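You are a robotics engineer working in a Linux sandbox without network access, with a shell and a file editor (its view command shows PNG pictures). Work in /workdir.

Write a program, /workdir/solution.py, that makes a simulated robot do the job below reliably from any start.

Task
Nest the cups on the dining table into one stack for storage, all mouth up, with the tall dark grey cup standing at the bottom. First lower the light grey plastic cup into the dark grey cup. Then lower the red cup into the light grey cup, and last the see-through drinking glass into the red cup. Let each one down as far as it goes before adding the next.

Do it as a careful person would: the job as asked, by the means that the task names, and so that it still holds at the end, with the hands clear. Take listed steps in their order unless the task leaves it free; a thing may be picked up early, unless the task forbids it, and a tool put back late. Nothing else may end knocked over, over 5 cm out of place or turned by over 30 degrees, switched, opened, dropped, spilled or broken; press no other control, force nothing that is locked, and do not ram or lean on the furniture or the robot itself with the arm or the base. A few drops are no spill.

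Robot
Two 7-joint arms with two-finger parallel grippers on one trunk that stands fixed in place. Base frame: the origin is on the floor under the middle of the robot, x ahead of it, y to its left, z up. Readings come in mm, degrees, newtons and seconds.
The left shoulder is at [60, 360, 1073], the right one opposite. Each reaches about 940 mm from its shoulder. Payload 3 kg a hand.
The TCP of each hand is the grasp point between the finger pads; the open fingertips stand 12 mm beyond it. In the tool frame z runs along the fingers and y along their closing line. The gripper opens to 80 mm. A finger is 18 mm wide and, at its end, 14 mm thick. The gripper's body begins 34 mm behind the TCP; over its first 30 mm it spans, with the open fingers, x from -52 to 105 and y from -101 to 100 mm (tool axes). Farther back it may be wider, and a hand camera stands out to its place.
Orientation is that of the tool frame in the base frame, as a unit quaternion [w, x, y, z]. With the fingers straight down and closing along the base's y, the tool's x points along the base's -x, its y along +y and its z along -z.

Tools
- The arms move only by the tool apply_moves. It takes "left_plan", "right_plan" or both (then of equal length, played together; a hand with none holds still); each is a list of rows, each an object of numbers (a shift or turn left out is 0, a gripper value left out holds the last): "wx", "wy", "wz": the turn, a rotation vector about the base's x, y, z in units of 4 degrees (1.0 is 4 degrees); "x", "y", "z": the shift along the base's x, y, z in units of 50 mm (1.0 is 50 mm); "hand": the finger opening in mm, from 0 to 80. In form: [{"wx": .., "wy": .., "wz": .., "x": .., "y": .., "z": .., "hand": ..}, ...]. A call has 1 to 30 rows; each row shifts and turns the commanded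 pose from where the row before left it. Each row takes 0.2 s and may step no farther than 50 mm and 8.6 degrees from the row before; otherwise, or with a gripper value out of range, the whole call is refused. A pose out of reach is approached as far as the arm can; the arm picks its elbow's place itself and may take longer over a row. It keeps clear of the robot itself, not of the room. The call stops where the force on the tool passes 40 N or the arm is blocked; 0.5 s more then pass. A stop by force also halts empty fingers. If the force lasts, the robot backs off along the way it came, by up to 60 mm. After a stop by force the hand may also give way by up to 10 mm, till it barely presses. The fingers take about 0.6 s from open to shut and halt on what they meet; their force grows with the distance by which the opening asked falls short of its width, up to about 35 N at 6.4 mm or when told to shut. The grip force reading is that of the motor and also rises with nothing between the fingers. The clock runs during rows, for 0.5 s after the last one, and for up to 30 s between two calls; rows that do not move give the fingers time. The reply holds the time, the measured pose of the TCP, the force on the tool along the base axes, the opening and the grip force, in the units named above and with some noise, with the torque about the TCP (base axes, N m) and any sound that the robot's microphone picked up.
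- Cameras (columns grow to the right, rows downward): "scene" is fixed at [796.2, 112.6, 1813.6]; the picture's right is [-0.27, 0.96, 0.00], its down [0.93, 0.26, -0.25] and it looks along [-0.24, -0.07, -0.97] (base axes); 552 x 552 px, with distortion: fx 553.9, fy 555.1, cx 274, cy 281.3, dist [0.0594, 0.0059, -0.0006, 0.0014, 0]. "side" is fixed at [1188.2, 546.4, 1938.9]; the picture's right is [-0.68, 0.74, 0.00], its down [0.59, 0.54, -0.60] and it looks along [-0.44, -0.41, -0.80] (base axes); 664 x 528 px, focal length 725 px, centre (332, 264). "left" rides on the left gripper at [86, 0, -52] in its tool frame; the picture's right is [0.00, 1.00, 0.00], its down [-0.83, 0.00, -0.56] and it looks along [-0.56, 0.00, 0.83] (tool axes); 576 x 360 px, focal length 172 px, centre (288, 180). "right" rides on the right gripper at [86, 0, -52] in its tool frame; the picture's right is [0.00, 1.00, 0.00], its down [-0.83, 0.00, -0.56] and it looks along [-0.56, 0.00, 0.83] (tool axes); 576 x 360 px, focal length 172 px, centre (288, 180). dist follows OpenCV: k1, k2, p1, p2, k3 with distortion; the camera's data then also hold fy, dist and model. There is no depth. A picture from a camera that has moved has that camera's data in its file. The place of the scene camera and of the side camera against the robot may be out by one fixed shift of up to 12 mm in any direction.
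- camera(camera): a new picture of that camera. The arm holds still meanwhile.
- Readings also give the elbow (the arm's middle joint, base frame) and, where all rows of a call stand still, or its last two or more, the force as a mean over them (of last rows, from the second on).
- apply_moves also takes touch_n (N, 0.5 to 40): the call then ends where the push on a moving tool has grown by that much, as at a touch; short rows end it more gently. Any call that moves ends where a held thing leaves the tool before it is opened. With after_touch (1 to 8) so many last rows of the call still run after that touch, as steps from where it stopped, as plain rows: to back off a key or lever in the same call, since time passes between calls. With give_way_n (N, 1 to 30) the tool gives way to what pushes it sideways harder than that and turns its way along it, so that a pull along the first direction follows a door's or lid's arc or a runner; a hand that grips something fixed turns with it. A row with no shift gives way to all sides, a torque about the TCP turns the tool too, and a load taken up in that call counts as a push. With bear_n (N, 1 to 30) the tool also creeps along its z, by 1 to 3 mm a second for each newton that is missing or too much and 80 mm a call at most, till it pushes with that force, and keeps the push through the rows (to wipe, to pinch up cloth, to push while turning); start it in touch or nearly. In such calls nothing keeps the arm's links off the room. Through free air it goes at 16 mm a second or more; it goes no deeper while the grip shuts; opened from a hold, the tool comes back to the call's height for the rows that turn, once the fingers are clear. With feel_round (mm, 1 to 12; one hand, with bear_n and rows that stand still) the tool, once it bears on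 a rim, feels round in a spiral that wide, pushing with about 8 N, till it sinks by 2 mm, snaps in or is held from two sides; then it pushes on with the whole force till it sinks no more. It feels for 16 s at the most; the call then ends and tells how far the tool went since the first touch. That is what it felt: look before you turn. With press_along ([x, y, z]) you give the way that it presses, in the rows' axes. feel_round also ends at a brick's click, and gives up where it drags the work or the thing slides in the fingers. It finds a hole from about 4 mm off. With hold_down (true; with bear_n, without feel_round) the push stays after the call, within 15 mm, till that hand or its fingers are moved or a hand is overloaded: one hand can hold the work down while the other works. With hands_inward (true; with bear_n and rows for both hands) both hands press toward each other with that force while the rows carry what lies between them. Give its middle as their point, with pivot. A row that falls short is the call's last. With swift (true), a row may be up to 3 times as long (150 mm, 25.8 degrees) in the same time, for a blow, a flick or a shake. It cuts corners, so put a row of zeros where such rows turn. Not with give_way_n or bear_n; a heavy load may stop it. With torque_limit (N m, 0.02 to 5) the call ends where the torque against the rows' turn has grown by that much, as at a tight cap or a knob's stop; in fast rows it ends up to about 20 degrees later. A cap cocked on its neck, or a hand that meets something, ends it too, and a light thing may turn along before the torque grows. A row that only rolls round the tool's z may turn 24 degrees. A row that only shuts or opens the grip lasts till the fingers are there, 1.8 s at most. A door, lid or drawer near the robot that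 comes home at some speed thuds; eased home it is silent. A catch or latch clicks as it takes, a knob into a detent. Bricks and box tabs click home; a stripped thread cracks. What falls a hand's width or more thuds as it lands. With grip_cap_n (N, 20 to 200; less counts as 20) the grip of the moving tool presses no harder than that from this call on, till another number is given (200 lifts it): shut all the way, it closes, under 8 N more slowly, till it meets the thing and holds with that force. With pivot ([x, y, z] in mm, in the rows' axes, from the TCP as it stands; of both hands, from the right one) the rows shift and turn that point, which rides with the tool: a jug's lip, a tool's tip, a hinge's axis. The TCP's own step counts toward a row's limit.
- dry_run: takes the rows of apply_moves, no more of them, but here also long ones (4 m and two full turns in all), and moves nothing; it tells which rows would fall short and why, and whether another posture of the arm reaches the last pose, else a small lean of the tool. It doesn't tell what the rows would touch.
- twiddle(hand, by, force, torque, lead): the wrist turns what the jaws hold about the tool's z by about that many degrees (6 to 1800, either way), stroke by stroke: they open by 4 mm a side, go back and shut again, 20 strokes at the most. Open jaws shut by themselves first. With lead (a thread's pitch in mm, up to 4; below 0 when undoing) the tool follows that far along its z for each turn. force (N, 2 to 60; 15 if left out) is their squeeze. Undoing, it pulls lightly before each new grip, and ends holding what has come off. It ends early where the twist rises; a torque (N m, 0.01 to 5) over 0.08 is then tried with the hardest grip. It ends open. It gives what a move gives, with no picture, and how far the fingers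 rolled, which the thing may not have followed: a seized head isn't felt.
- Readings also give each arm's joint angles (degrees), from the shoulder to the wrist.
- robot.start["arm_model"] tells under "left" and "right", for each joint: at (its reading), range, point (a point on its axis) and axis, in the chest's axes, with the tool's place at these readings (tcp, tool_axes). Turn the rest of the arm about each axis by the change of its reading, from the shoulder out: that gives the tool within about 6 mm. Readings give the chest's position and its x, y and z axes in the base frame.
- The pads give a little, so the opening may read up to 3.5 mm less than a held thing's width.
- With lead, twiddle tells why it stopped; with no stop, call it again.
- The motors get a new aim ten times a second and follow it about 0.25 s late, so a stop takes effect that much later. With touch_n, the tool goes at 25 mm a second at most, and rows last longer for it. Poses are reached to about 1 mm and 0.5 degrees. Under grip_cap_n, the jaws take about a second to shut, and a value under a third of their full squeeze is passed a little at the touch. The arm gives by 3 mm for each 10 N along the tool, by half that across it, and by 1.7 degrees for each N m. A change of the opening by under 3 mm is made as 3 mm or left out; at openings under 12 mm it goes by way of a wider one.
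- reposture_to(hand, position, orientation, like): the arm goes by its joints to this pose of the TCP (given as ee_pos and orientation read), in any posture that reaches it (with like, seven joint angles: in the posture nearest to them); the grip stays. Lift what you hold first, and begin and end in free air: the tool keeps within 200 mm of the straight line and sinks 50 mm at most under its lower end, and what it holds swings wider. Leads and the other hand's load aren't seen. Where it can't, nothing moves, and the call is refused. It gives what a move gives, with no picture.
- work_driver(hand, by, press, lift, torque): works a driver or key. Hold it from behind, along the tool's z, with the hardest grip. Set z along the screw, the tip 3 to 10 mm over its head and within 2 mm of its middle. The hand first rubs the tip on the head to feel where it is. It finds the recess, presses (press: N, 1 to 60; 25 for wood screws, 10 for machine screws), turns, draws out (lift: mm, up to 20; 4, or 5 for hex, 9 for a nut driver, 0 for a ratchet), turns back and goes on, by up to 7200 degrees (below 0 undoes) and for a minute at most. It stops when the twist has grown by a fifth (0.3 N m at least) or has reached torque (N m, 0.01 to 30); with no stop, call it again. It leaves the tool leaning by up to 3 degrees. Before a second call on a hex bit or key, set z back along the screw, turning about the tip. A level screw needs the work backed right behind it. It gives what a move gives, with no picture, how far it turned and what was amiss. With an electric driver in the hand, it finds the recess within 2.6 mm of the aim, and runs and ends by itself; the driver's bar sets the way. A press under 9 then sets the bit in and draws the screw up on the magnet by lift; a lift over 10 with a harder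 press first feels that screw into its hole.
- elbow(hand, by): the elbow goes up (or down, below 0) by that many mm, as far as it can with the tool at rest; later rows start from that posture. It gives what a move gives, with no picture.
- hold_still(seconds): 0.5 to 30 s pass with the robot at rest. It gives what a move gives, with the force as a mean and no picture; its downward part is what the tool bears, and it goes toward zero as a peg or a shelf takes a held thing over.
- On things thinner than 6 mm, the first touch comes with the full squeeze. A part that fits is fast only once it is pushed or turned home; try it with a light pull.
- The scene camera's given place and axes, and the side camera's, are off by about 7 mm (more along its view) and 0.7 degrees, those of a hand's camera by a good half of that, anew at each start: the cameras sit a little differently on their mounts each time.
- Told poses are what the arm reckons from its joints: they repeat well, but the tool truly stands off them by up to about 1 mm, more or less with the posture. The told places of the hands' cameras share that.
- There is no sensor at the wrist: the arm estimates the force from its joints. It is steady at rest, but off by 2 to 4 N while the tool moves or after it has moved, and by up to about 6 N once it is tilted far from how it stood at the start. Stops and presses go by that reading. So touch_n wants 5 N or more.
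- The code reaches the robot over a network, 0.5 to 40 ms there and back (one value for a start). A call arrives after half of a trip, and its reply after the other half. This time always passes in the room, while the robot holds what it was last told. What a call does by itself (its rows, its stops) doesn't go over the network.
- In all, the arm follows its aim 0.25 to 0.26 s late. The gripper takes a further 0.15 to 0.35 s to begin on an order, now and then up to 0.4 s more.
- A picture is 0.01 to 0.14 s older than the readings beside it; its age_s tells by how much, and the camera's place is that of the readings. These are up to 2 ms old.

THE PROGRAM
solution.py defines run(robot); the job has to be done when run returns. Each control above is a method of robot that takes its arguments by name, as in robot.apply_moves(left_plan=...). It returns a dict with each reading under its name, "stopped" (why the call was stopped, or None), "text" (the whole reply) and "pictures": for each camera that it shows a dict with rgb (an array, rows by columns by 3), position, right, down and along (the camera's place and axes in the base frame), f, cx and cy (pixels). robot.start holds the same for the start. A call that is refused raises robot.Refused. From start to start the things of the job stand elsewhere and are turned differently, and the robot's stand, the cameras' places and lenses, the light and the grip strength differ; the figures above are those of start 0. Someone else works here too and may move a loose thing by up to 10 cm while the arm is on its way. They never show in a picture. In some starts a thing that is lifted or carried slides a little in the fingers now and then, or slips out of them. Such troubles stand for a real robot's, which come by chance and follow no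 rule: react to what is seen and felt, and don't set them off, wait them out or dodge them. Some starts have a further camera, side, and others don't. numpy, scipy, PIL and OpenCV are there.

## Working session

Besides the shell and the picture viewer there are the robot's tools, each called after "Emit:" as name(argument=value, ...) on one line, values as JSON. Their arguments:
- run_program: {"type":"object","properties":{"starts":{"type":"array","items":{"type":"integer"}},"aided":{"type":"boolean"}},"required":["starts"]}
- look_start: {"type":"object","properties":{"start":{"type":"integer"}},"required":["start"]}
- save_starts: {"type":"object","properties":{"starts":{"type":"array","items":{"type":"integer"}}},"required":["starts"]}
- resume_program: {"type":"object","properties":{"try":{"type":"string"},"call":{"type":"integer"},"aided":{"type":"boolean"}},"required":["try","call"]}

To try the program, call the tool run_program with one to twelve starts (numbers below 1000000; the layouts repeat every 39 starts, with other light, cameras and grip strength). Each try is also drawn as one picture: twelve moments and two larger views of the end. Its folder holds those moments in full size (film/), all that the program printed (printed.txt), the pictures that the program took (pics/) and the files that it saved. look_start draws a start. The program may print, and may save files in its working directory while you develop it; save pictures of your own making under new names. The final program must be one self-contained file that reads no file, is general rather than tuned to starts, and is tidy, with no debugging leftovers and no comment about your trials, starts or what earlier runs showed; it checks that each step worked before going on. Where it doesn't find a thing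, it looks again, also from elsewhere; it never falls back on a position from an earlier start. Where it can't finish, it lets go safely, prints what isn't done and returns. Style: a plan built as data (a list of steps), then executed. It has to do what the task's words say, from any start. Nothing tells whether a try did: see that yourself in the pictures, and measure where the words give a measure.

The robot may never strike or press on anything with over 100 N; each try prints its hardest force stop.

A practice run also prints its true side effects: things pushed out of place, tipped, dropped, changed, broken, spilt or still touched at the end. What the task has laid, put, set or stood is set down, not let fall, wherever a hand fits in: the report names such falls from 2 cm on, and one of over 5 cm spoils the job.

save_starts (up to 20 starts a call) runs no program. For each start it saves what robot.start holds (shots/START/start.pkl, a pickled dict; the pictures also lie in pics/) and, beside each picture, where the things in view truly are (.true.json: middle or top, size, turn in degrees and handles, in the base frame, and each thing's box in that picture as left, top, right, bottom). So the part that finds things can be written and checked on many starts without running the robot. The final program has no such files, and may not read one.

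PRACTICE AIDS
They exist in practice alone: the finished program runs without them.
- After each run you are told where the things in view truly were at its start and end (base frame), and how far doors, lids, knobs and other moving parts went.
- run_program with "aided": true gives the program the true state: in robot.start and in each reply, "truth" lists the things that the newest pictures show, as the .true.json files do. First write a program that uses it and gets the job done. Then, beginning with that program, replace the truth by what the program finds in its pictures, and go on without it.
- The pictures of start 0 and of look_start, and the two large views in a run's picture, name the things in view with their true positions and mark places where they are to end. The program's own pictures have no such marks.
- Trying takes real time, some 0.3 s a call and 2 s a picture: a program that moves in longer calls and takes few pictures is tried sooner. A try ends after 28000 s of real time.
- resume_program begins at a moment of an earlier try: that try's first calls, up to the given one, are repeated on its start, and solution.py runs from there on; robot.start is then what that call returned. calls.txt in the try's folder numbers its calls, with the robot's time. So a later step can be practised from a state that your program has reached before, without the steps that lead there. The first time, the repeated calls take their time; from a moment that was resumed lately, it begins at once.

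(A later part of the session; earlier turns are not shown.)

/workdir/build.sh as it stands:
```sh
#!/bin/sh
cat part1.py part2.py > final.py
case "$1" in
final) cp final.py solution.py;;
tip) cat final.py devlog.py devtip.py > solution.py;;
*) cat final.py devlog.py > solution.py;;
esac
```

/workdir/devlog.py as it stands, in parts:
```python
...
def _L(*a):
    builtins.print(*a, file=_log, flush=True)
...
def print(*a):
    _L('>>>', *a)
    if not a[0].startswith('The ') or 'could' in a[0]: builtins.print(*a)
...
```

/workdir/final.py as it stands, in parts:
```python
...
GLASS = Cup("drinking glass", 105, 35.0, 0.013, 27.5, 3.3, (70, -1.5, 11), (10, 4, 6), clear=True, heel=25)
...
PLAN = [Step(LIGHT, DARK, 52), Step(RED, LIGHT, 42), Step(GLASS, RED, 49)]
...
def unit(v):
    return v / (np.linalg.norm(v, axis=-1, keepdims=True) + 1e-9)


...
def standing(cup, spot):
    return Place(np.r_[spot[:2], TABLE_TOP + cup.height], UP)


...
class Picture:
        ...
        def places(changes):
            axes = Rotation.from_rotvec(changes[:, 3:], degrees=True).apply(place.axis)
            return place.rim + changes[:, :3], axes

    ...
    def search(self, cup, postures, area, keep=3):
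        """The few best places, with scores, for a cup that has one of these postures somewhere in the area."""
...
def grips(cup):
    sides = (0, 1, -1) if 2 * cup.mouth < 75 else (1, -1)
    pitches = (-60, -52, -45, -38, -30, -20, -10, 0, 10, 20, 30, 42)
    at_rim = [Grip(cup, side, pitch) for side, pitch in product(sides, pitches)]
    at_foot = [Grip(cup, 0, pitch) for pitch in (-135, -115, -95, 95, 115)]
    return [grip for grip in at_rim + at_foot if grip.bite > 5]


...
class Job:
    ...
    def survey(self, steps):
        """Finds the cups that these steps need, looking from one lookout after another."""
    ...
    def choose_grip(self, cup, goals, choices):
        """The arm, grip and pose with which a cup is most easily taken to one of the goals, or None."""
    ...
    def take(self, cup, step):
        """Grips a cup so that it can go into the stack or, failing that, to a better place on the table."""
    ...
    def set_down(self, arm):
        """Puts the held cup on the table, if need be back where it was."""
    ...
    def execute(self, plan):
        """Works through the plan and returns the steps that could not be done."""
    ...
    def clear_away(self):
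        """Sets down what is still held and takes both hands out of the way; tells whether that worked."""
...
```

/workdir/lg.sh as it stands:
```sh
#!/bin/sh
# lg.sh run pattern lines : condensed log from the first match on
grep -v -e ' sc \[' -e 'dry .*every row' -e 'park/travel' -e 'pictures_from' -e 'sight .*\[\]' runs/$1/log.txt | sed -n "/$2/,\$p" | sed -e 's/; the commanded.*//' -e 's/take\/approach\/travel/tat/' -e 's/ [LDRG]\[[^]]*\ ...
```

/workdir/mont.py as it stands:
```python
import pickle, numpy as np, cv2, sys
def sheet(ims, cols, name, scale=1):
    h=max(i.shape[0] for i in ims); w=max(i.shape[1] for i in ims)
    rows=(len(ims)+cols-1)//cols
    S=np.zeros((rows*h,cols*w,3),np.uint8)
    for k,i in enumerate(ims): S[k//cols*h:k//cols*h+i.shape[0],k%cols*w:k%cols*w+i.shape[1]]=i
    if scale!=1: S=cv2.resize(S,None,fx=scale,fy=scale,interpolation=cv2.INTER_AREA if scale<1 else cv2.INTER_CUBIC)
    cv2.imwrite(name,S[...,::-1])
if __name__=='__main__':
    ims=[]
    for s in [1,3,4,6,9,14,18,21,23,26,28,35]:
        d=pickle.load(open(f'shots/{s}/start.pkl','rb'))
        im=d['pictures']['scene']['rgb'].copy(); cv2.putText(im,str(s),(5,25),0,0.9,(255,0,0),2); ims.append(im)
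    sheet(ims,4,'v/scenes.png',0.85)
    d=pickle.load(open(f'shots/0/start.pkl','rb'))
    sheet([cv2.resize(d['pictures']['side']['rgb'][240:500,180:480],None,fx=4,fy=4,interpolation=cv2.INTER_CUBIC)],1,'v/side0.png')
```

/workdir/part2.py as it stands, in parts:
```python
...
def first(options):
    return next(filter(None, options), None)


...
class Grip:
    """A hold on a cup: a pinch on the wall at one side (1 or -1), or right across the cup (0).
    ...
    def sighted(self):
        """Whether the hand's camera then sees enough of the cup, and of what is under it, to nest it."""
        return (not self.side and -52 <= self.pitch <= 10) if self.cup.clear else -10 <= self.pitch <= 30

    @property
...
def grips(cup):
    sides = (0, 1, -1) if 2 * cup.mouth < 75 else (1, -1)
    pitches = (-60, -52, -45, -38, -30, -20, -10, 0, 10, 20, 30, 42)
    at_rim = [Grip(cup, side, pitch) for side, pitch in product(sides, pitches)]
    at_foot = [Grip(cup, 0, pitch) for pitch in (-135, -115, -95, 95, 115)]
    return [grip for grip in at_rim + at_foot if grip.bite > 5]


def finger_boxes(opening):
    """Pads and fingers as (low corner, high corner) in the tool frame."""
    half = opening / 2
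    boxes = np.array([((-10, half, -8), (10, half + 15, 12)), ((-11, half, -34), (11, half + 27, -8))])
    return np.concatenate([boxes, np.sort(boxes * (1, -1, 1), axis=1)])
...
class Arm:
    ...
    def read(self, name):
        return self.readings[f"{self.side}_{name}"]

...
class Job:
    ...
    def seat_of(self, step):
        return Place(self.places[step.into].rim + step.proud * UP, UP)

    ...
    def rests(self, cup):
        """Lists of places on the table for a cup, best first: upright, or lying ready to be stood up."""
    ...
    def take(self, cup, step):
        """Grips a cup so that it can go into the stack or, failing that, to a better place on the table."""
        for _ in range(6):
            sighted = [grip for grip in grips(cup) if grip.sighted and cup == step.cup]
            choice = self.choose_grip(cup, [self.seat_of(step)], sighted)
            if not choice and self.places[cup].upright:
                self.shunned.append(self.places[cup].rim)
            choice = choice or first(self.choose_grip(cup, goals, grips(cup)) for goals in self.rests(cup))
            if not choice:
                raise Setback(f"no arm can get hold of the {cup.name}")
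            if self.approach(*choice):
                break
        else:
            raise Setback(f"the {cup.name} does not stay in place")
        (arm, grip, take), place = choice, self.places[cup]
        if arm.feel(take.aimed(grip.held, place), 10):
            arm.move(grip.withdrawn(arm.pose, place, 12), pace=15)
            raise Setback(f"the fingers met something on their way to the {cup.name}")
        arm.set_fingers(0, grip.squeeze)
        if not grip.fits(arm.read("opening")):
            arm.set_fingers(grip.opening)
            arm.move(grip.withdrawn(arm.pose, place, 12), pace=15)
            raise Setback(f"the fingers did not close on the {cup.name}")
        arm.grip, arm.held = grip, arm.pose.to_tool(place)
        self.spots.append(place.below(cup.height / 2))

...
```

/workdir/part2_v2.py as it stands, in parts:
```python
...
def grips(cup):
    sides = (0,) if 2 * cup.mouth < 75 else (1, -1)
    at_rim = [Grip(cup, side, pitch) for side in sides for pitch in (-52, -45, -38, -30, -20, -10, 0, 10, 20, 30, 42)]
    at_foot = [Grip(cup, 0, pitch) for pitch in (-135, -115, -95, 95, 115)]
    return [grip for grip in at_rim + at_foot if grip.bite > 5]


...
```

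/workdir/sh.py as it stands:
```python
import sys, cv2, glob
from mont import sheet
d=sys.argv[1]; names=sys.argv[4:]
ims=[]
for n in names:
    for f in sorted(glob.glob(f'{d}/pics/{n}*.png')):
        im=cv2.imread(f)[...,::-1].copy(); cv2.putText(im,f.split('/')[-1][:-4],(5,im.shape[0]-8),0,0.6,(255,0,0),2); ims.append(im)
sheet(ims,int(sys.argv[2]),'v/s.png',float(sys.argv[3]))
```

```bash
cd /workdir && ./lg.sh 015_start219 "The red cup is in" 60 | grep -v -e 'choose None' -e ' sight ' | sed 's/ [LDR]\[[^]]*\]t[0-9]*//g' | cut -c1-175; python sh.py runs/015_start219 3 0.7 $(ls runs/015_start219/pics/*right.png | sed 's/.*\///' | cut -c1-3 | awk '$1>75 && $1<110' | head -6 | tr '\n' ' ')
```

```text
>>> The red cup is in the light grey cup.
         choose right side0 pitch-45 @[922.0, -178.0, 856.0][189.0, -0.0, 45.0] stretch 686 0.2s
 78  111.2 r tat/move [704.8, -225.8, 1063.2] [0.7, -0.1, -0.2] 80.0  
 79  113.1 r tat/move [923.6, -178.8, 1062.6] [-0.1, -0.5, 0.0] 80.0  
 80    look#25 right 
         follow drinking glass 5.7 P[918.9, -175.7, 865.0]t0.0
         follow red cup None P[482.1, 158.8, 982.1]t1.1
 81  115.6 r take/approach/move [916.8, -175.5, 915.1] [-0.3, 0.2, -0.7] 80.0  
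 82    look#26 right 
         follow drinking glass 0.7 P[918.8, -175.4, 864.4]t0.3
 83  117.0 r take/approach/move [916.4, -176.1, 885.9] [-1.3, 1.8, 1.9] 80.0  
 84    look#27 right 
         follow drinking glass 0.5 P[919.3, -175.2, 864.5]t0.1
 85  119.3 r take/feel [917.2, -175.0, 854.5] [-0.6, 0.6, 1.1] 80.0  
 86  121.0 r take/set_fingers [917.3, -175.3, 855.5] [-0.7, -0.3, 1.6] 69.0  
 87  123.0 r rise/move [917.8, -176.2, 1006.2] [-1.1, 0.0, 1.7] 0.0 stopped in row 7 (right hand): the held thing left the tool
>>> Setback: the drinking glass is no longer between the fingers.
 92    look#28 left  Gmid[502.0, -344.0, 34.0]t89
 93    look#29 right  Gmid[502.0, -344.0, 34.0]t89
 94    look#30 scene  Gmid[502.0, -344.0, 34.0]t89
 95    look#31 side  Gmid[502.0, -344.0, 34.0]t89
100    look#32 left  Gmid[502.0, -344.0, 34.0]t89
101    look#33 right  Gmid[502.0, -344.0, 34.0]t89
102    look#34 scene  Gmid[502.0, -344.0, 34.0]t89
103    look#35 side  Gmid[502.0, -344.0, 34.0]t89
108    look#36 left  Gmid[502.0, -344.0, 34.0]t89
109    look#37 right  Gmid[502.0, -344.0, 34.0]t89
110    look#38 scene  Gmid[502.0, -344.0, 34.0]t89
111    look#39 side  Gmid[502.0, -344.0, 34.0]t89
116    look#40 left  Gmid[502.0, -344.0, 34.0]t89
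117    look#41 right  Gmid[502.0, -344.0, 34.0]t89
118    look#42 scene  Gmid[502.0, -344.0, 34.0]t89
119    look#43 side  Gmid[502.0, -344.0, 34.0]t89
>>> Setback: the drinking glass is nowhere to be seen.
122    look#44 left  Gmid[502.0, -344.0, 34.0]t89
123    look#45 right  Gmid[502.0, -344.0, 34.0]t89
124    look#46 scene  Gmid[502.0, -344.0, 34.0]t89
125    look#47 side  Gmid[502.0, -344.0, 34.0]t89
130    look#48 left  Gmid[502.0, -344.0, 34.0]t89
131    look#49 right  Gmid[502.0, -344.0, 34.0]t89
132    look#50 scene  Gmid[502.0, -344.0, 34.0]t89
133    look#51 side  Gmid[502.0, -344.0, 34.0]t89
```

```bash
cd /workdir && cat > devfar.py <<'E'

def _run(robot):
    job = Job(robot); job.survey(PLAN); arm = job.arms[1]
    d = unit((job.places[GLASS].rim - arm.shoulder) * (1, 1, 0))
    for D in range(930, 900, -2):
        goal = standing(GLASS, arm.shoulder + d * D)
        if job.choose_grip(GLASS, [goal], grips(GLASS)): break
    builtins.print('far', D); _L('FAR', D)
    job.rests = lambda cup: iter([[goal]])
    try:
        job.take(GLASS, PLAN[0]); job.set_down(job.carrier)
    except Setback as e: _L(e)
    del job.rests
    _L('TIPPED'); job.survey(PLAN)
    undone = job.execute(PLAN); job.clear_away(); builtins.print('undone', len(undone))
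E
sed -i 's/^tip) .*/&\nfar) cat final.py devlog.py devfar.py > solution.py;;/' build.sh; ./build.sh far; tail -2 solution.py
```

```text
    _L('TIPPED'); job.survey(PLAN)
    undone = job.execute(PLAN); job.clear_away(); builtins.print('undone', len(undone))
```

Emit:
run_program(starts=[213,200], aided=true)

```text
start 213: the program ran to its end; ended at 254 s after 169 calls; force stops 0; side effects: none; picture: runs/016_start213/film.png
truly, at the start (base frame, mm): plastic cup middle [643.0, 129.0, 814.0], turned 121.0 degrees; tall plastic cup middle [521.0, 197.0, 824.0], turned 135.0 degrees; plastic cup middle [677.0, 330.0, 805.0], turned 30.0 degrees; drinking glass middle [894.0, -115.0, 813.0], turned 32.0 degrees; bottle cap middle [415.0, 254.0, 767.0], turned 135.0 degrees; lid middle [699.0, 476.0, 816.0], turned 135.0 degrees
truly, at the end (base frame, mm): plastic cup middle [523.0, 198.0, 885.0], turned 144.0 degrees; tall plastic cup middle [523.0, 198.0, 824.0], turned 148.0 degrees; plastic cup middle [523.0, 198.0, 935.0], turned 3.0 degrees; drinking glass middle [522.0, 200.0, 977.0], turned 79.0 degrees
truly, parts that move: keyboard three key slides from 0 (shut) to 2 (open) mm: -0 at the start, -0 to -0 on the way, -0 at the end; keyboard four key slides from 0 (shut) to 2 (open) mm: -0 at the start, -0 to -0 on the way, -0 at the end; keyboard two key slides from 0 (shut) to 2 (open) mm: -0 at the start, -0 to -0 on the way, -0 at the end; keyboard five key slides from 0 (shut) to 2 (open) mm: -0 at the start, -0 to -0 on the way, -0 at the end; keyboard one key slides from 0 (shut) to 2 (open) mm: -0 at the start, -0 to -0 on the way, -0 at the end; keyboard six key slides from 0 (shut) to 2 (open) mm: -0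 at the start, -0 to -0 on the way, -0 at the end; keyboard seven key slides from 0 (shut) to 2 (open) mm: -0 at the start, -0 to -0 on the way, -0 at the end; keyboard eight key slides from 0 (shut) to 2 (open) mm: -0 at the start, -0 to -0 on the way, -0 at the end
far 930
undone 0

start 200: the program ran to its end; ended at 271 s after 164 calls; force stops 0; side effects: none; picture: runs/016_start200/film.png
truly, at the start (base frame, mm): plastic cup middle [668.0, 66.0, 814.0], turned 94.0 degrees; tall plastic cup middle [529.0, 115.0, 824.0], turned -139.0 degrees; plastic cup middle [682.0, 238.0, 805.0], turned 14.0 degrees; drinking glass middle [851.0, -170.0, 813.0], turned -45.0 degrees; lid middle [699.0, 405.0, 816.0], turned 135.0 degrees; bottle cap middle [415.0, 183.0, 767.0], turned 135.0 degrees
truly, at the end (base frame, mm): plastic cup middle [530.0, 114.0, 885.0], turned 110.0 degrees; tall plastic cup middle [530.0, 114.0, 824.0], turned -137.0 degrees; plastic cup middle [529.0, 114.0, 936.0], turned -1.0 degrees; drinking glass middle [529.0, 114.0, 978.0], turned 35.0 degrees
truly, parts that move: keyboard four key slides from 0 (shut) to 2 (open) mm: -0 at the start, -0 to -0 on the way, -0 at the end; keyboard five key slides from 0 (shut) to 2 (open) mm: -0 at the start, -0 to -0 on the way, -0 at the end; keyboard three key slides from 0 (shut) to 2 (open) mm: -0 at the start, -0 to -0 on the way, -0 at the end; keyboard six key slides from 0 (shut) to 2 (open) mm: -0 at the start, -0 to -0 on the way, -0 at the end; keyboard two key slides from 0 (shut) to 2 (open) mm: -0 at the start, -0 to -0 on the way, -0 at the end; keyboard seven key slides from 0 (shut) to 2 (open) mm: -0 at the start, -0 to -0 on the way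, -0 at the end; keyboard one key slides from 0 (shut) to 2 (open) mm: -0 at the start, -0 to -0 on the way, -0 at the end; keyboard eight key slides from 0 (shut) to 2 (open) mm: -0 at the start, -0 to -0 on the way, -0 at the end
far 930
Setback: no arm can get hold of the drinking glass.
undone 0
```

```bash
cd /workdir && ./lg.sh 016_start200 "The red cup is in" 62 | grep -v -e 'choose None' -e ' sight ' -e 'look#.*[sl][cie]' -e 'follow red' | sed 's/ [LDR]\[[^]]*\]t[0-9]*//g' | cut -c1-150; grep -h -A12 "^FAR" runs/016_start200/log.txt | grep -e choose | cut -c1-150; grep -h "dry" runs/016*/log.txt | grep -v "every row" | cut -c1-220 | head -5
```

```text
>>> The red cup is in the light grey cup.
>>> Setback: no arm can get hold of the drinking glass.
105    look#33 right 
         survey {'red ': 'P[527.7, 107.1, 984.3]t0.0', 'drin': 'P[964.4, -147.1, 865.0]t0.0'} 7.4s
         choose right side1 pitch-52 @[954.0, -179.0, 858.0][167.0, -1.0, 52.0] stretch 717 0.6s
110  188.5 r tat/move [703.4, -230.0, 1065.0] [0.3, -0.3, 2.5] 32.2  
111  190.8 r tat/move [955.0, -179.1, 1065.2] [0.5, 0.4, 1.7] 32.2  
112    look#36 right 
         follow drinking glass 4.6 P[967.8, -143.9, 865.0]t0.0
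113  193.4 r take/approach/move [958.0, -175.6, 914.9] [0.9, -0.7, 2.4] 32.2  
114    look#37 right 
         follow drinking glass 1.2 P[967.1, -144.8, 864.7]t0.5
115  194.7 r take/approach/move [957.0, -176.9, 884.2] [1.2, -0.3, 2.6] 32.2  
116    look#38 right 
         follow drinking glass 0.5 P[966.9, -144.9, 864.2]t1.6
117  196.9 r take/feel [955.4, -176.6, 858.3] [1.0, 0.0, 2.9] 32.2  
118  198.1 r take/set_fingers [955.4, -176.7, 858.8] [0.4, -0.5, 2.1] 5.3  
119  200.9 r rise/move [954.0, -177.4, 1108.6] [1.0, -0.5, -0.7] 5.2  
120    look#39 right  G[964, -146, 1115]t1
         held P[964.8, -146.3, 1113.4]t3.4h-38 bite 5.9
         put @[689.0, 40.0, 861.0][224.0, -1.0, 55.0] P[668.2, 65.8, 865.0]t0.0 0.0s
122  207.8 r set_down/travel/move [652.9, 19.4, 1109.9] [0.2, -0.6, 2.7] 5.0  
123  210.5 r set_down/travel/move [688.8, 41.0, 927.0] [0.8, -0.7, 2.0] 4.7  
124    look#40 right  G[666, 66, 924]t2
         held P[667.8, 66.1, 924.2]t2.3 bite -1.1
125  211.8 r set_down/move [688.9, 41.0, 922.7] [-0.1, 0.0, 4.2] 4.7  
126  213.8 r set_down/let_down/feel [689.6, 40.4, 885.7] [1.3, -0.4, 3.6] 4.7  
127  216.9 r set_down/let_down/feel [689.5, 40.4, 867.7] [1.1, -0.7, 3.1] 4.7 TOUCH 
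128    look#41 right  G[668, 66, 865]t1
         held P[668.6, 65.2, 865.2]t0.4 bite -1.1
         excess 0.2
129  218.4 r set_down/let_go/set_fingers [689.5, 40.5, 867.8] [1.3, -0.5, 3.4] 31.7  
130  219.8 r set_down/let_go/move [689.3, 39.6, 925.1] [0.9, -0.5, 3.6] 31.7  
131    look#42 right 
         follow drinking glass 1.7 P[667.7, 66.7, 865.0]t0.0
         choose right side0 pitch-20 @[668.0, 66.0, 849.0][-64.0, -0.0, 20.0] stretch 647 0.3s
133  222.0 r take/approach/set_fingers [689.3, 39.7, 924.9] [0.8, 0.2, 4.2] 79.6  
134  228.8 r tat/move [573.7, -13.7, 1063.3] [1.0, 1.8, 0.2] 79.6  
135  234.1 r tat/move [667.1, 68.2, 1063.1] [0.7, -0.8, 1.6] 79.6  
136  234.8 r tat/move [668.9, 65.0, 1064.5] [0.3, -0.1, 2.3] 79.6  
137    look#43 right 
         follow drinking glass 1.4 P[666.4, 67.1, 865.0]t0.0
138  237.0 r take/approach/move [666.2, 66.8, 916.5] [-0.3, -0.8, 2.7] 79.6  
139    look#44 right 
         follow drinking glass 1.9 P[667.4, 66.5, 863.5]t2.3
140  238.3 r take/approach/move [668.1, 66.1, 885.8] [-0.4, -1.3, 2.2] 79.6  
141    look#45 right 
         follow drinking glass 2.0 P[667.8, 66.6, 865.5]t1.2
         choose None 0.0s
         choose right side1 pitch-60 @[841.0, -204.0, 861.0][167.0, -1.0, 60.0] stretch 600 0.7s
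```

```bash
cd /workdir && python - <<'E'
s=open('part2.py').read()
def rep(a,b):
    global s
    assert s.count(a)==1,(s.count(a),a)
    s=s.replace(a,b)
rep('''        return (not self.side and -52 <= self.pitch <= 10) if self.cup.clear else -10 <= self.pitch <= 30
''','''        return self.at_rim and (self.pitch <= 10 and not self.side if self.cup.clear else -10 <= self.pitch <= 30)
''')
rep('''    sides = (0, 1, -1) if 2 * cup.mouth < 75 else (1, -1)
    pitches = (-60, -52, -45, -38, -30, -20, -10, 0, 10, 20, 30, 42)
''','''    sides = (0,) if 2 * cup.mouth < 75 else (1, -1)
    pitches = (-52, -45, -38, -30, -20, -10, 0, 10, 20, 30, 42)
''')
rep('''    return [grip for grip in at_rim + at_foot if grip.bite > 5]
''','''    return [grip for grip in at_rim + at_foot if grip.bite > 5]


def far_grips(cup):
    """Shallow pinches that reach a little farther than any other grip, to draw a standing cup nearer."""
    return [grip for side, pitch in product((1, -1), (-52, -60)) if (grip := Grip(cup, side, pitch)).bite > 5]
''')
rep('''            sighted = [grip for grip in grips(cup) if grip.sighted and cup == step.cup]
            choice = self.choose_grip(cup, [self.seat_of(step)], sighted)
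            if not choice and self.places[cup].upright:
                self.shunned.append(self.places[cup].rim)
            choice = choice or first(self.choose_grip(cup, goals, grips(cup)) for goals in self.rests(cup))
''','''            choices = grips(cup)
            sighted = [grip for grip in choices if grip.sighted and cup == step.cup]
            choice = self.choose_grip(cup, [self.seat_of(step)], sighted)
            if not choice and self.places[cup].upright:
                self.shunned.append(self.places[cup].rim)
                choices += far_grips(cup)
            choice = choice or first(self.choose_grip(cup, goals, choices) for goals in self.rests(cup))
''')
open('part2.py','w').write(s)
E
./build.sh; awk 'length>120' final.py; python -c "import final"
```

```text
(no output)
```

Emit:
run_program(starts=[224,225,226,227,228,229,230,231,232,233,234,235])

```text
start 224: the program ran to its end; ended at 234 s after 148 calls; force stops 0; side effects: none; picture: runs/017_start224/film.png
truly, at the start (base frame, mm): plastic cup middle [701.0, 130.0, 814.0], turned -140.0 degrees; tall plastic cup middle [521.0, 197.0, 824.0], turned 135.0 degrees; plastic cup middle [689.0, 329.0, 805.0], turned -39.0 degrees; drinking glass middle [824.0, -39.0, 813.0], turned -17.0 degrees; bottle cap middle [415.0, 254.0, 767.0], turned 135.0 degrees; lid middle [699.0, 476.0, 816.0], turned 135.0 degrees
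truly, at the end (base frame, mm): plastic cup middle [521.0, 197.0, 885.0], turned -161.0 degrees; tall plastic cup middle [520.0, 197.0, 824.0], turned 128.0 degrees; plastic cup middle [522.0, 197.0, 936.0], turned -48.0 degrees; drinking glass middle [522.0, 197.0, 978.0], turned -27.0 degrees
truly, parts that move: keyboard delete key slides from 0 (shut) to 2 (open) mm: -0 at the start, -0 to -0 on the way, -0 at the end; keyboard enter key slides from 0 (shut) to 2 (open) mm: -0 at the start, -0 to -0 on the way, -0 at the end; keyboard shift key slides from 0 (shut) to 2 (open) mm: -0 at the start, -0 to -0 on the way, -0 at the end; keyboard zero key slides from 0 (shut) to 2 (open) mm: -0 at the start, -0 to -0 on the way, -0 at the end; keyboard nine key slides from 0 (shut) to 2 (open) mm: -0 at the start, -0 to -0 on the way, -0 at the end; keyboard p key slides from 0 (shut) to 2 (open) mm: -0 at the start, -0 to -0 on the way, -0 at the end; keyboard eight key slides from 0 (shut) to 2 (open) mm: -0 at the start, -0 to -0 on the way, -0 at the end; keyboard o key slides from 0 (shut) to 2 (open) mm: -0 at the start, -0 to -0 on the way, -0 at the end
Setback: the drinking glass is no longer between the fingers.
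Setback: the drinking glass is no longer between the fingers.

start 225: the program ran to its end; ended at 143 s after 104 calls; force stops 0; side effects: none; picture: runs/017_start225/film.png
truly, at the start (base frame, mm): plastic cup middle [651.0, 49.0, 814.0], turned 134.0 degrees; tall plastic cup middle [520.0, 153.0, 824.0], turned -57.0 degrees; plastic cup middle [674.0, 243.0, 805.0], turned -124.0 degrees; drinking glass middle [728.0, -103.0, 813.0], turned 143.0 degrees; lid middle [629.0, 405.0, 816.0], turned 135.0 degrees; modelling clay tub middle [629.0, 405.0, 789.0], turned 135.0 degrees; charging cable middle [543.0, 434.0, 740.0]
truly, at the end (base frame, mm): plastic cup middle [520.0, 153.0, 885.0], turned 115.0 degrees; tall plastic cup middle [519.0, 154.0, 824.0], turned -65.0 degrees; plastic cup middle [520.0, 153.0, 937.0], turned -142.0 degrees; drinking glass middle [520.0, 153.0, 979.0], turned -166.0 degrees; lid middle [629.0, 405.0, 816.0], turned 135.0 degrees
truly, parts that move: keyboard delete key slides from 0 (shut) to 2 (open) mm: -0 at the start, -0 to -0 on the way, -0 at the end; keyboard zero key slides from 0 (shut) to 2 (open) mm: -0 at the start, -0 to -0 on the way, -0 at the end; keyboard nine key slides from 0 (shut) to 2 (open) mm: -0 at the start, -0 to -0 on the way, -0 at the end; keyboard p key slides from 0 (shut) to 2 (open) mm: -0 at the start, -0 to -0 on the way, -0 at the end; keyboard enter key slides from 0 (shut) to 2 (open) mm: -0 at the start, -0 to -0 on the way, -0 at the end; keyboard eight key slides from 0 (shut) to 2 (open) mm: -0 at the start, -0 to -0 on the way, -0 at the end; keyboard o key slides from 0 (shut) to 2 (open) mm: -0 at the start, -0 to -0 on the way, -0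 at the end; keyboard seven key slides from 0 (shut) to 2 (open) mm: -0 at the start, -0 to -0 on the way, -0 at the end

start 226: the program ran to its end; ended at 157 s after 107 calls; force stops 0; side effects: none; picture: runs/017_start226/film.png
truly, at the start (base frame, mm): plastic cup middle [743.0, 71.0, 814.0], turned -7.0 degrees; tall plastic cup middle [592.0, 126.0, 824.0], turned 135.0 degrees; plastic cup middle [776.0, 223.0, 805.0], turned 163.0 degrees; drinking glass middle [847.0, -3.0, 813.0], turned -161.0 degrees
truly, at the end (base frame, mm): plastic cup middle [592.0, 129.0, 885.0], turned -10.0 degrees; tall plastic cup middle [592.0, 129.0, 824.0], turned 133.0 degrees; plastic cup middle [593.0, 128.0, 936.0], turned 94.0 degrees; drinking glass middle [594.0, 129.0, 978.0], turned 169.0 degrees
truly, parts that move: keyboard delete key slides from 0 (shut) to 2 (open) mm: -0 at the start, -0 to -0 on the way, -0 at the end; keyboard zero key slides from 0 (shut) to 2 (open) mm: -0 at the start, -0 to -0 on the way, -0 at the end; keyboard nine key slides from 0 (shut) to 2 (open) mm: -0 at the start, -0 to -0 on the way, -0 at the end; keyboard eight key slides from 0 (shut) to 2 (open) mm: -0 at the start, -0 to -0 on the way, -0 at the end; keyboard p key slides from 0 (shut) to 2 (open) mm: -0 at the start, -0 to -0 on the way, -0 at the end; keyboard o key slides from 0 (shut) to 2 (open) mm: -0 at the start, -0 to -0 on the way, -0 at the end; keyboard seven key slides from 0 (shut) to 2 (open) mm: -0 at the start, -0 to -0 on the way, -0 at the end; keyboard enter key slides from 0 (shut) to 2 (open) mm: -0 at the start, -0 to -0 on the way, -0 at the end

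start 227: the program ran to its end; ended at 144 s after 105 calls; force stops 0; side effects: none; picture: runs/017_start227/film.png
truly, at the start (base frame, mm): plastic cup middle [634.0, 105.0, 814.0], turned -66.0 degrees; tall plastic cup middle [477.0, 158.0, 824.0], turned -23.0 degrees; plastic cup middle [689.0, 315.0, 805.0], turned -166.0 degrees; drinking glass middle [783.0, -28.0, 813.0], turned 112.0 degrees; lid middle [664.0, 440.0, 816.0], turned 135.0 degrees; modelling clay tub middle [664.0, 440.0, 789.0], turned 135.0 degrees; charging cable middle [579.0, 470.0, 740.0]; bottle cap middle [379.0, 219.0, 767.0], turned 135.0 degrees
truly, at the end (base frame, mm): plastic cup middle [475.0, 156.0, 885.0], turned -89.0 degrees; tall plastic cup middle [475.0, 156.0, 824.0], turned -21.0 degrees; plastic cup middle [476.0, 156.0, 936.0], turned -162.0 degrees; drinking glass middle [476.0, 155.0, 979.0], turned 103.0 degrees; lid middle [664.0, 440.0, 816.0], turned 135.0 degrees
truly, parts that move: keyboard delete key slides from 0 (shut) to 2 (open) mm: -0 at the start, -0 to -0 on the way, -0 at the end; keyboard enter key slides from 0 (shut) to 2 (open) mm: -0 at the start, -0 to -0 on the way, -0 at the end; keyboard zero key slides from 0 (shut) to 2 (open) mm: -0 at the start, -0 to -0 on the way, -0 at the end; keyboard nine key slides from 0 (shut) to 2 (open) mm: -0 at the start, -0 to -0 on the way, -0 at the end; keyboard p key slides from 0 (shut) to 2 (open) mm: -0 at the start, -0 to -0 on the way, -0 at the end; keyboard eight key slides from 0 (shut) to 2 (open) mm: -0 at the start, -0 to -0 on the way, -0 at the end; keyboard shift key slides from 0 (shut) to 2 (open) mm: -0 at the start, -0 to -0 on the way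, -0 at the end; keyboard up key slides from 0 (shut) to 2 (open) mm: -0 at the start, -0 to -0 on the way, -0 at the end

start 228: the program ran to its end; ended at 154 s after 111 calls; force stops 0; side effects: none; picture: runs/017_start228/film.png
truly, at the start (base frame, mm): plastic cup middle [646.0, 94.0, 814.0], turned 152.0 degrees; tall plastic cup middle [521.0, 197.0, 824.0], turned 135.0 degrees; plastic cup middle [745.0, 332.0, 805.0], turned 18.0 degrees; drinking glass middle [763.0, -30.0, 813.0], turned -115.0 degrees; bottle cap middle [415.0, 254.0, 767.0], turned 135.0 degrees
truly, at the end (base frame, mm): plastic cup middle [523.0, 198.0, 884.0], turned 134.0 degrees; tall plastic cup middle [523.0, 199.0, 824.0], turned 134.0 degrees; plastic cup middle [523.0, 197.0, 936.0], turned -15.0 degrees; drinking glass middle [522.0, 197.0, 978.0], turned -137.0 degrees
truly, parts that move: keyboard delete key slides from 0 (shut) to 2 (open) mm: -0 at the start, -0 to -0 on the way, -0 at the end; keyboard zero key slides from 0 (shut) to 2 (open) mm: -0 at the start, -0 to -0 on the way, -0 at the end; keyboard nine key slides from 0 (shut) to 2 (open) mm: -0 at the start, -0 to -0 on the way, -0 at the end; keyboard eight key slides from 0 (shut) to 2 (open) mm: -0 at the start, -0 to -0 on the way, -0 at the end; keyboard p key slides from 0 (shut) to 2 (open) mm: -0 at the start, -0 to -0 on the way, -0 at the end; keyboard o key slides from 0 (shut) to 2 (open) mm: -0 at the start, -0 to -0 on the way, -0 at the end; keyboard enter key slides from 0 (shut) to 2 (open) mm: -0 at the start, -0 to -0 on the way, -0 at the end; keyboard shift key slides from 0 (shut) to 2 (open) mm: -0 at the start, -0 to -0 on the way, -0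 at the end

start 229: the program ran to its end; ended at 162 s after 120 calls; force stops 0; side effects: none; picture: runs/017_start229/film.png
truly, at the start (base frame, mm): plastic cup middle [627.0, 118.0, 814.0], turned -94.0 degrees; tall plastic cup middle [521.0, 197.0, 824.0], turned 135.0 degrees; plastic cup middle [704.0, 247.0, 805.0], turned 42.0 degrees; drinking glass middle [889.0, -136.0, 813.0], turned -142.0 degrees; bottle cap middle [415.0, 254.0, 767.0], turned 135.0 degrees; lid middle [699.0, 476.0, 816.0], turned 135.0 degrees
truly, at the end (base frame, mm): plastic cup middle [521.0, 203.0, 884.0], turned -116.0 degrees; tall plastic cup middle [521.0, 203.0, 824.0], turned 132.0 degrees; plastic cup middle [521.0, 203.0, 935.0], turned 28.0 degrees; drinking glass middle [521.0, 202.0, 977.0], turned -170.0 degrees
truly, parts that move: keyboard delete key slides from 0 (shut) to 2 (open) mm: -0 at the start, -0 to -0 on the way, -0 at the end; keyboard zero key slides from 0 (shut) to 2 (open) mm: -0 at the start, -0 to -0 on the way, -0 at the end; keyboard nine key slides from 0 (shut) to 2 (open) mm: -0 at the start, -0 to -0 on the way, -0 at the end; keyboard p key slides from 0 (shut) to 2 (open) mm: -0 at the start, -0 to -0 on the way, -0 at the end; keyboard eight key slides from 0 (shut) to 2 (open) mm: -0 at the start, -0 to -0 on the way, -0 at the end; keyboard enter key slides from 0 (shut) to 2 (open) mm: -0 at the start, -0 to -0 on the way, -0 at the end; keyboard shift key slides from 0 (shut) to 2 (open) mm: -0 at the start, -0 to -0 on the way, -0 at the end; keyboard three key slides from 0 (shut) to 2 (open) mm: -0 at the start, -0 to -0 on the way, -0 at the end

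start 230: the program ran to its end; ended at 133 s after 93 calls; force stops 0; side effects: none; picture: runs/017_start230/film.png
truly, at the start (base frame, mm): plastic cup middle [708.0, 20.0, 814.0], turned -15.0 degrees; tall plastic cup middle [521.0, 126.0, 824.0], turned 135.0 degrees; plastic cup middle [740.0, 282.0, 805.0], turned 112.0 degrees; drinking glass middle [907.0, -167.0, 813.0], turned 113.0 degrees; lid middle [699.0, 405.0, 816.0], turned 135.0 degrees; modelling clay tub middle [699.0, 405.0, 789.0], turned 135.0 degrees; bottle cap middle [415.0, 183.0, 767.0], turned 135.0 degrees; charging cable middle [614.0, 434.0, 740.0]
truly, at the end (base frame, mm): plastic cup middle [522.0, 127.0, 884.0], turned -14.0 degrees; tall plastic cup middle [522.0, 127.0, 824.0], turned 134.0 degrees; plastic cup middle [522.0, 126.0, 935.0], turned 92.0 degrees; drinking glass middle [522.0, 127.0, 978.0], turned 62.0 degrees
truly, parts that move: keyboard delete key slides from 0 (shut) to 2 (open) mm: -0 at the start, -0 to -0 on the way, -0 at the end; keyboard zero key slides from 0 (shut) to 2 (open) mm: -0 at the start, -0 to -0 on the way, -0 at the end; keyboard nine key slides from 0 (shut) to 2 (open) mm: -0 at the start, -0 to -0 on the way, -0 at the end; keyboard eight key slides from 0 (shut) to 2 (open) mm: -0 at the start, -0 to -0 on the way, -0 at the end; keyboard p key slides from 0 (shut) to 2 (open) mm: -0 at the start, -0 to -0 on the way, -0 at the end; keyboard seven key slides from 0 (shut) to 2 (open) mm: -0 at the start, -0 to -0 on the way, -0 at the end; keyboard o key slides from 0 (shut) to 2 (open) mm: -0 at the start, -0 to -0 on the way, -0 at the end; keyboard enter key slides from 0 (shut) to 2 (open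) mm: -0 at the start, -0 to -0 on the way, -0 at the end

start 231: the program ran to its end; ended at 145 s after 107 calls; force stops 0; side effects: none; picture: runs/017_start231/film.png
truly, at the start (base frame, mm): plastic cup middle [628.0, 45.0, 814.0], turned 74.0 degrees; tall plastic cup middle [465.0, 180.0, 824.0], turned 124.0 degrees; plastic cup middle [700.0, 276.0, 805.0], turned -66.0 degrees; drinking glass middle [824.0, -139.0, 813.0], turned 104.0 degrees; bottle cap middle [379.0, 219.0, 767.0], turned 135.0 degrees; lid middle [664.0, 440.0, 816.0], turned 135.0 degrees; modelling clay tub middle [664.0, 440.0, 789.0], turned 135.0 degrees; charging cable middle [579.0, 470.0, 740.0]
truly, at the end (base frame, mm): plastic cup middle [464.0, 181.0, 886.0], turned 95.0 degrees; tall plastic cup middle [464.0, 181.0, 824.0], turned 126.0 degrees; plastic cup middle [464.0, 181.0, 937.0], turned -81.0 degrees; drinking glass middle [464.0, 181.0, 979.0], turned 101.0 degrees; lid middle [664.0, 440.0, 816.0], turned 135.0 degrees
truly, parts that move: keyboard delete key slides from 0 (shut) to 2 (open) mm: -0 at the start, -0 to -0 on the way, -0 at the end; keyboard zero key slides from 0 (shut) to 2 (open) mm: -0 at the start, -0 to -0 on the way, -0 at the end; keyboard nine key slides from 0 (shut) to 2 (open) mm: -0 at the start, -0 to -0 on the way, -0 at the end; keyboard eight key slides from 0 (shut) to 2 (open) mm: -0 at the start, -0 to -0 on the way, -0 at the end; keyboard p key slides from 0 (shut) to 2 (open) mm: -0 at the start, -0 to -0 on the way, -0 at the end; keyboard o key slides from 0 (shut) to 2 (open) mm: -0 at the start, -0 to -0 on the way, -0 at the end; keyboard seven key slides from 0 (shut) to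 2 (open) mm: -0 at the start, -0 to -0 on the way, -0 at the end; keyboard enter key slides from 0 (shut) to 2 (open) mm: -0 at the start, -0 to -0 on the way, -0 at the end

start 232: the program ran to its end; ended at 165 s after 111 calls; force stops 0; side effects: none; picture: runs/017_start232/film.png
truly, at the start (base frame, mm): plastic cup middle [708.0, 5.0, 814.0], turned -27.0 degrees; tall plastic cup middle [573.0, 74.0, 824.0], turned 21.0 degrees; plastic cup middle [780.0, 238.0, 805.0], turned 68.0 degrees; drinking glass middle [884.0, -182.0, 813.0], turned -174.0 degrees; lid middle [735.0, 370.0, 816.0], turned 135.0 degrees; bottle cap middle [450.0, 148.0, 767.0], turned 135.0 degrees; modelling clay tub middle [735.0, 370.0, 789.0], turned 135.0 degrees; charging cable middle [650.0, 399.0, 740.0]
truly, at the end (base frame, mm): plastic cup middle [569.0, 76.0, 885.0], turned -64.0 degrees; tall plastic cup middle [569.0, 77.0, 824.0], turned 6.0 degrees; plastic cup middle [569.0, 76.0, 936.0], turned 75.0 degrees; drinking glass middle [569.0, 76.0, 979.0], turned 132.0 degrees
truly, parts that move: keyboard delete key slides from 0 (shut) to 2 (open) mm: -0 at the start, -0 to -0 on the way, -0 at the end; keyboard zero key slides from 0 (shut) to 2 (open) mm: -0 at the start, -0 to -0 on the way, -0 at the end; keyboard nine key slides from 0 (shut) to 2 (open) mm: -0 at the start, -0 to -0 on the way, -0 at the end; keyboard eight key slides from 0 (shut) to 2 (open) mm: -0 at the start, -0 to -0 on the way, -0 at the end; keyboard six key slides from 0 (shut) to 2 (open) mm: -0 at the start, -0 to -0 on the way, -0 at the end; keyboard five key slides from 0 (shut) to 2 (open) mm: -0 at the start, -0 to -0 on the way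, -0 at the end; keyboard seven key slides from 0 (shut) to 2 (open) mm: -0 at the start, -0 to -0 on the way, -0 at the end; keyboard four key slides from 0 (shut) to 2 (open) mm: -0 at the start, -0 to -0 on the way, -0 at the end

start 233: the program ran to its end; ended at 142 s after 100 calls; force stops 0; side effects: none; picture: runs/017_start233/film.png
truly, at the start (base frame, mm): plastic cup middle [738.0, 46.0, 814.0], turned 14.0 degrees; tall plastic cup middle [557.0, 91.0, 824.0], turned 135.0 degrees; plastic cup middle [777.0, 284.0, 805.0], turned -134.0 degrees; drinking glass middle [801.0, -70.0, 813.0], turned -162.0 degrees; bottle cap middle [450.0, 148.0, 767.0], turned 135.0 degrees; lid middle [735.0, 370.0, 816.0], turned 135.0 degrees
truly, at the end (base frame, mm): plastic cup middle [556.0, 92.0, 885.0], turned 30.0 degrees; tall plastic cup middle [556.0, 92.0, 824.0], turned 143.0 degrees; plastic cup middle [556.0, 92.0, 935.0], turned -145.0 degrees; drinking glass middle [556.0, 92.0, 977.0], turned 147.0 degrees
truly, parts that move: keyboard delete key slides from 0 (shut) to 2 (open) mm: -0 at the start, -0 to -0 on the way, -0 at the end; keyboard zero key slides from 0 (shut) to 2 (open) mm: -0 at the start, -0 to -0 on the way, -0 at the end; keyboard nine key slides from 0 (shut) to 2 (open) mm: -0 at the start, -0 to -0 on the way, -0 at the end; keyboard p key slides from 0 (shut) to 2 (open) mm: -0 at the start, -0 to -0 on the way, -0 at the end; keyboard eight key slides from 0 (shut) to 2 (open) mm: -0 at the start, -0 to -0 on the way, -0 at the end; keyboard enter key slides from 0 (shut) to 2 (open) mm: -0 at the start, -0 to -0 on the way, -0 at the end; keyboard seven key slides from 0 (shut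) to 2 (open) mm: -0 at the start, -0 to -0 on the way, -0 at the end; keyboard o key slides from 0 (shut) to 2 (open) mm: -0 at the start, -0 to -0 on the way, -0 at the end

start 234: the program ran to its end; ended at 184 s after 123 calls; force stops 0; side effects: none; picture: runs/017_start234/film.png
truly, at the start (base frame, mm): plastic cup middle [714.0, 23.0, 814.0], turned -61.0 degrees; tall plastic cup middle [573.0, 78.0, 824.0], turned 160.0 degrees; plastic cup middle [803.0, 235.0, 805.0], turned -17.0 degrees; drinking glass middle [809.0, -49.0, 813.0], turned 107.0 degrees; bottle cap middle [450.0, 148.0, 767.0], turned 135.0 degrees; lid middle [735.0, 370.0, 816.0], turned 135.0 degrees
truly, at the end (base frame, mm): plastic cup middle [573.0, 81.0, 885.0], turned -63.0 degrees; tall plastic cup middle [573.0, 81.0, 824.0], turned 158.0 degrees; plastic cup middle [573.0, 81.0, 935.0], turned 5.0 degrees; drinking glass middle [573.0, 81.0, 978.0], turned 32.0 degrees
truly, parts that move: keyboard delete key slides from 0 (shut) to 2 (open) mm: -0 at the start, -0 to -0 on the way, -0 at the end; keyboard enter key slides from 0 (shut) to 2 (open) mm: -0 at the start, -0 to -0 on the way, -0 at the end; keyboard shift key slides from 0 (shut) to 2 (open) mm: -0 at the start, -0 to -0 on the way, -0 at the end; keyboard zero key slides from 0 (shut) to 2 (open) mm: -0 at the start, -0 to -0 on the way, -0 at the end; keyboard nine key slides from 0 (shut) to 2 (open) mm: -0 at the start, -0 to -0 on the way, -0 at the end; keyboard p key slides from 0 (shut) to 2 (open) mm: -0 at the start, -0 to -0 on the way, -0 at the end; keyboard eight key slides from 0 (shut) to 2 (open) mm: -0 at the start, -0 to -0 on the way, -0 at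 the end; keyboard seven key slides from 0 (shut) to 2 (open) mm: -0 at the start, -0 to -0 on the way, -0 at the end
Setback: the drinking glass is no longer between the fingers.

start 235: the program ran to its end; ended at 336 s after 203 calls; force stops 0; side effects: none; picture: runs/017_start235/film.png
truly, at the start (base frame, mm): plastic cup middle [725.0, 35.0, 814.0], turned 176.0 degrees; tall plastic cup middle [582.0, 88.0, 824.0], turned -102.0 degrees; plastic cup middle [748.0, 182.0, 805.0], turned -143.0 degrees; drinking glass middle [835.0, -49.0, 813.0], turned -95.0 degrees; lid middle [735.0, 370.0, 816.0], turned 135.0 degrees; bottle cap middle [450.0, 148.0, 767.0], turned 135.0 degrees; modelling clay tub middle [735.0, 370.0, 789.0], turned 135.0 degrees; charging cable middle [650.0, 399.0, 740.0]
truly, at the end (base frame, mm): plastic cup middle [583.0, 91.0, 885.0], turned 151.0 degrees; tall plastic cup middle [583.0, 91.0, 824.0], turned -102.0 degrees; plastic cup middle [584.0, 91.0, 935.0], turned -169.0 degrees; drinking glass middle [584.0, 91.0, 977.0], turned 147.0 degrees
truly, parts that move: keyboard delete key slides from 0 (shut) to 2 (open) mm: -0 at the start, -0 to -0 on the way, -0 at the end; keyboard zero key slides from 0 (shut) to 2 (open) mm: -0 at the start, -0 to -0 on the way, -0 at the end; keyboard nine key slides from 0 (shut) to 2 (open) mm: -0 at the start, -0 to -0 on the way, -0 at the end; keyboard p key slides from 0 (shut) to 2 (open) mm: -0 at the start, -0 to -0 on the way, -0 at the end; keyboard eight key slides from 0 (shut) to 2 (open) mm: -0 at the start, -0 to -0 on the way, -0 at the end; keyboard enter key slides from 0 (shut) to 2 (open) mm: -0 at the start, -0 to -0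 on the way, -0 at the end; keyboard shift key slides from 0 (shut) to 2 (open) mm: -0 at the start, -0 to -0 on the way, -0 at the end; keyboard seven key slides from 0 (shut) to 2 (open) mm: -0 at the start, -0 to -0 on the way, -0 at the end
Setback: the drinking glass is no longer between the fingers.
Setback: the drinking glass is no longer between the fingers.
```

```bash
cd /workdir && python - <<'E'
import glob,re,collections
tot=collections.Counter(); bad=collections.Counter()
for run in sorted(glob.glob('runs/00[7-9]*')+glob.glob('runs/01*')):
    grip=cup=None; n=collections.Counter()
    for l in open(run+'/log.txt'):
        w=l.split()
        if w and w[0]=='choose' and w[1]!='None': grip=(w[1][0],w[2],w[3])
        if w and w[0]=='follow' and w[-2]!='None' : cup=w[1]
        if 'take/set_fingers' in l:
            z0=eval(re.findall(r'\[[^\]]*\]',l)[0])[2]; op=l.split(']')[2].split()[0]; c=cup; n[c]+=1; tot[c,grip[2]]+=1; t0=float(w[1])
        if 'left the tool' in l and not l.startswith('>>>'):
            z=eval(re.findall(r'\[[^\]]*\]',l)[0])[2]; bad[c,grip[2]]+=1
            print(run[5:],c,n[c],grip,'op',op,w[3][:20],'rose',round(z-z0),re.search(r'row \d+',l)[0])
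print({k:(bad[k],v) for k,v in sorted(tot.items())})
E
```

```text
007_start24 drinking 1 ('r', 'side0', 'pitch-45') op 68.2 rise/move rose 111 row 5
007_start3 drinking 1 ('r', 'side0', 'pitch-20') op 68.4 rise/move rose 101 row 5
008_start104 drinking 1 ('r', 'side0', 'pitch0') op 69.4 rise/move rose 133 row 6
008_start107 light 1 ('l', 'side1', 'pitch0') op 2.7 rise/move rose 86 row 4
008_start24 light 1 ('l', 'side1', 'pitch0') op 5.4 rise/move rose 168 row 7
010_start120 drinking 1 ('r', 'side0', 'pitch-38') op 69.5 travel/move rose 83 row 4
010_start121 drinking 1 ('r', 'side0', 'pitch10') op 69.6 rise/move rose 92 row 4
010_start121 drinking 2 ('r', 'side0', 'pitch10') op 69.2 rise/move rose 92 row 4
013_start207 drinking 1 ('r', 'side0', 'pitch-20') op 69.3 rise/move rose 97 row 5
013_start207 drinking 2 ('r', 'side0', 'pitch-20') op 68.9 rise/move rose 144 row 7
015_start219 drinking 1 ('r', 'side0', 'pitch-45') op 69.0 rise/move rose 151 row 7
017_start224 drinking 1 ('r', 'side0', 'pitch-30') op 68.2 rise/move rose 85 row 4
017_start224 drinking 2 ('r', 'side0', 'pitch-30') op 68.0 rise/move rose 90 row 4
017_start234 drinking 1 ('r', 'side0', 'pitch-20') op 68.2 rise/move rose 97 row 5
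017_start235 drinking 1 ('r', 'side0', 'pitch-38') op 68.8 rise/move rose 111 row 5
017_start235 drinking 4 ('l', 'side0', 'pitch10') op 68.8 rise/move rose 85 row 4
{('drinking', 'pitch-135'): (0, 4), ('drinking', 'pitch-20'): (4, 31), ('drinking', 'pitch-30'): (2, 15), ('drinking', 'pitch-38'): (2, 8), ('drinking', 'pitch-45'): (2, 11), ('drinking', 'pitch-52'): (0, 2), ('drinking', 'pitch-60'): (0, 2), ('drinking', 'pitch-95'): (0, 3), ('drinking', 'pitch0'): (1, 9), ('drinking', 'pitch10'): (3, 9), ('drinking', 'pitch115'): (0, 1), ('drinking', 'pitch30'): (0, 4), ('drinking', 'pitch42'): (0, 1), ('drinking', 'pitch95'): (0, 2), ('light', 'pitch-10'): (0, 12), ('light', 'pitch-95'): (0, 1), ('light', 'pitch0'): (2, 56), ('light', 'pitch10'): (0, 4), ('light', 'pitch30'): (0, 1), ('red', 'pitch-10'): (0, 1), ('red', 'pitch0'): (0, 72)}
```

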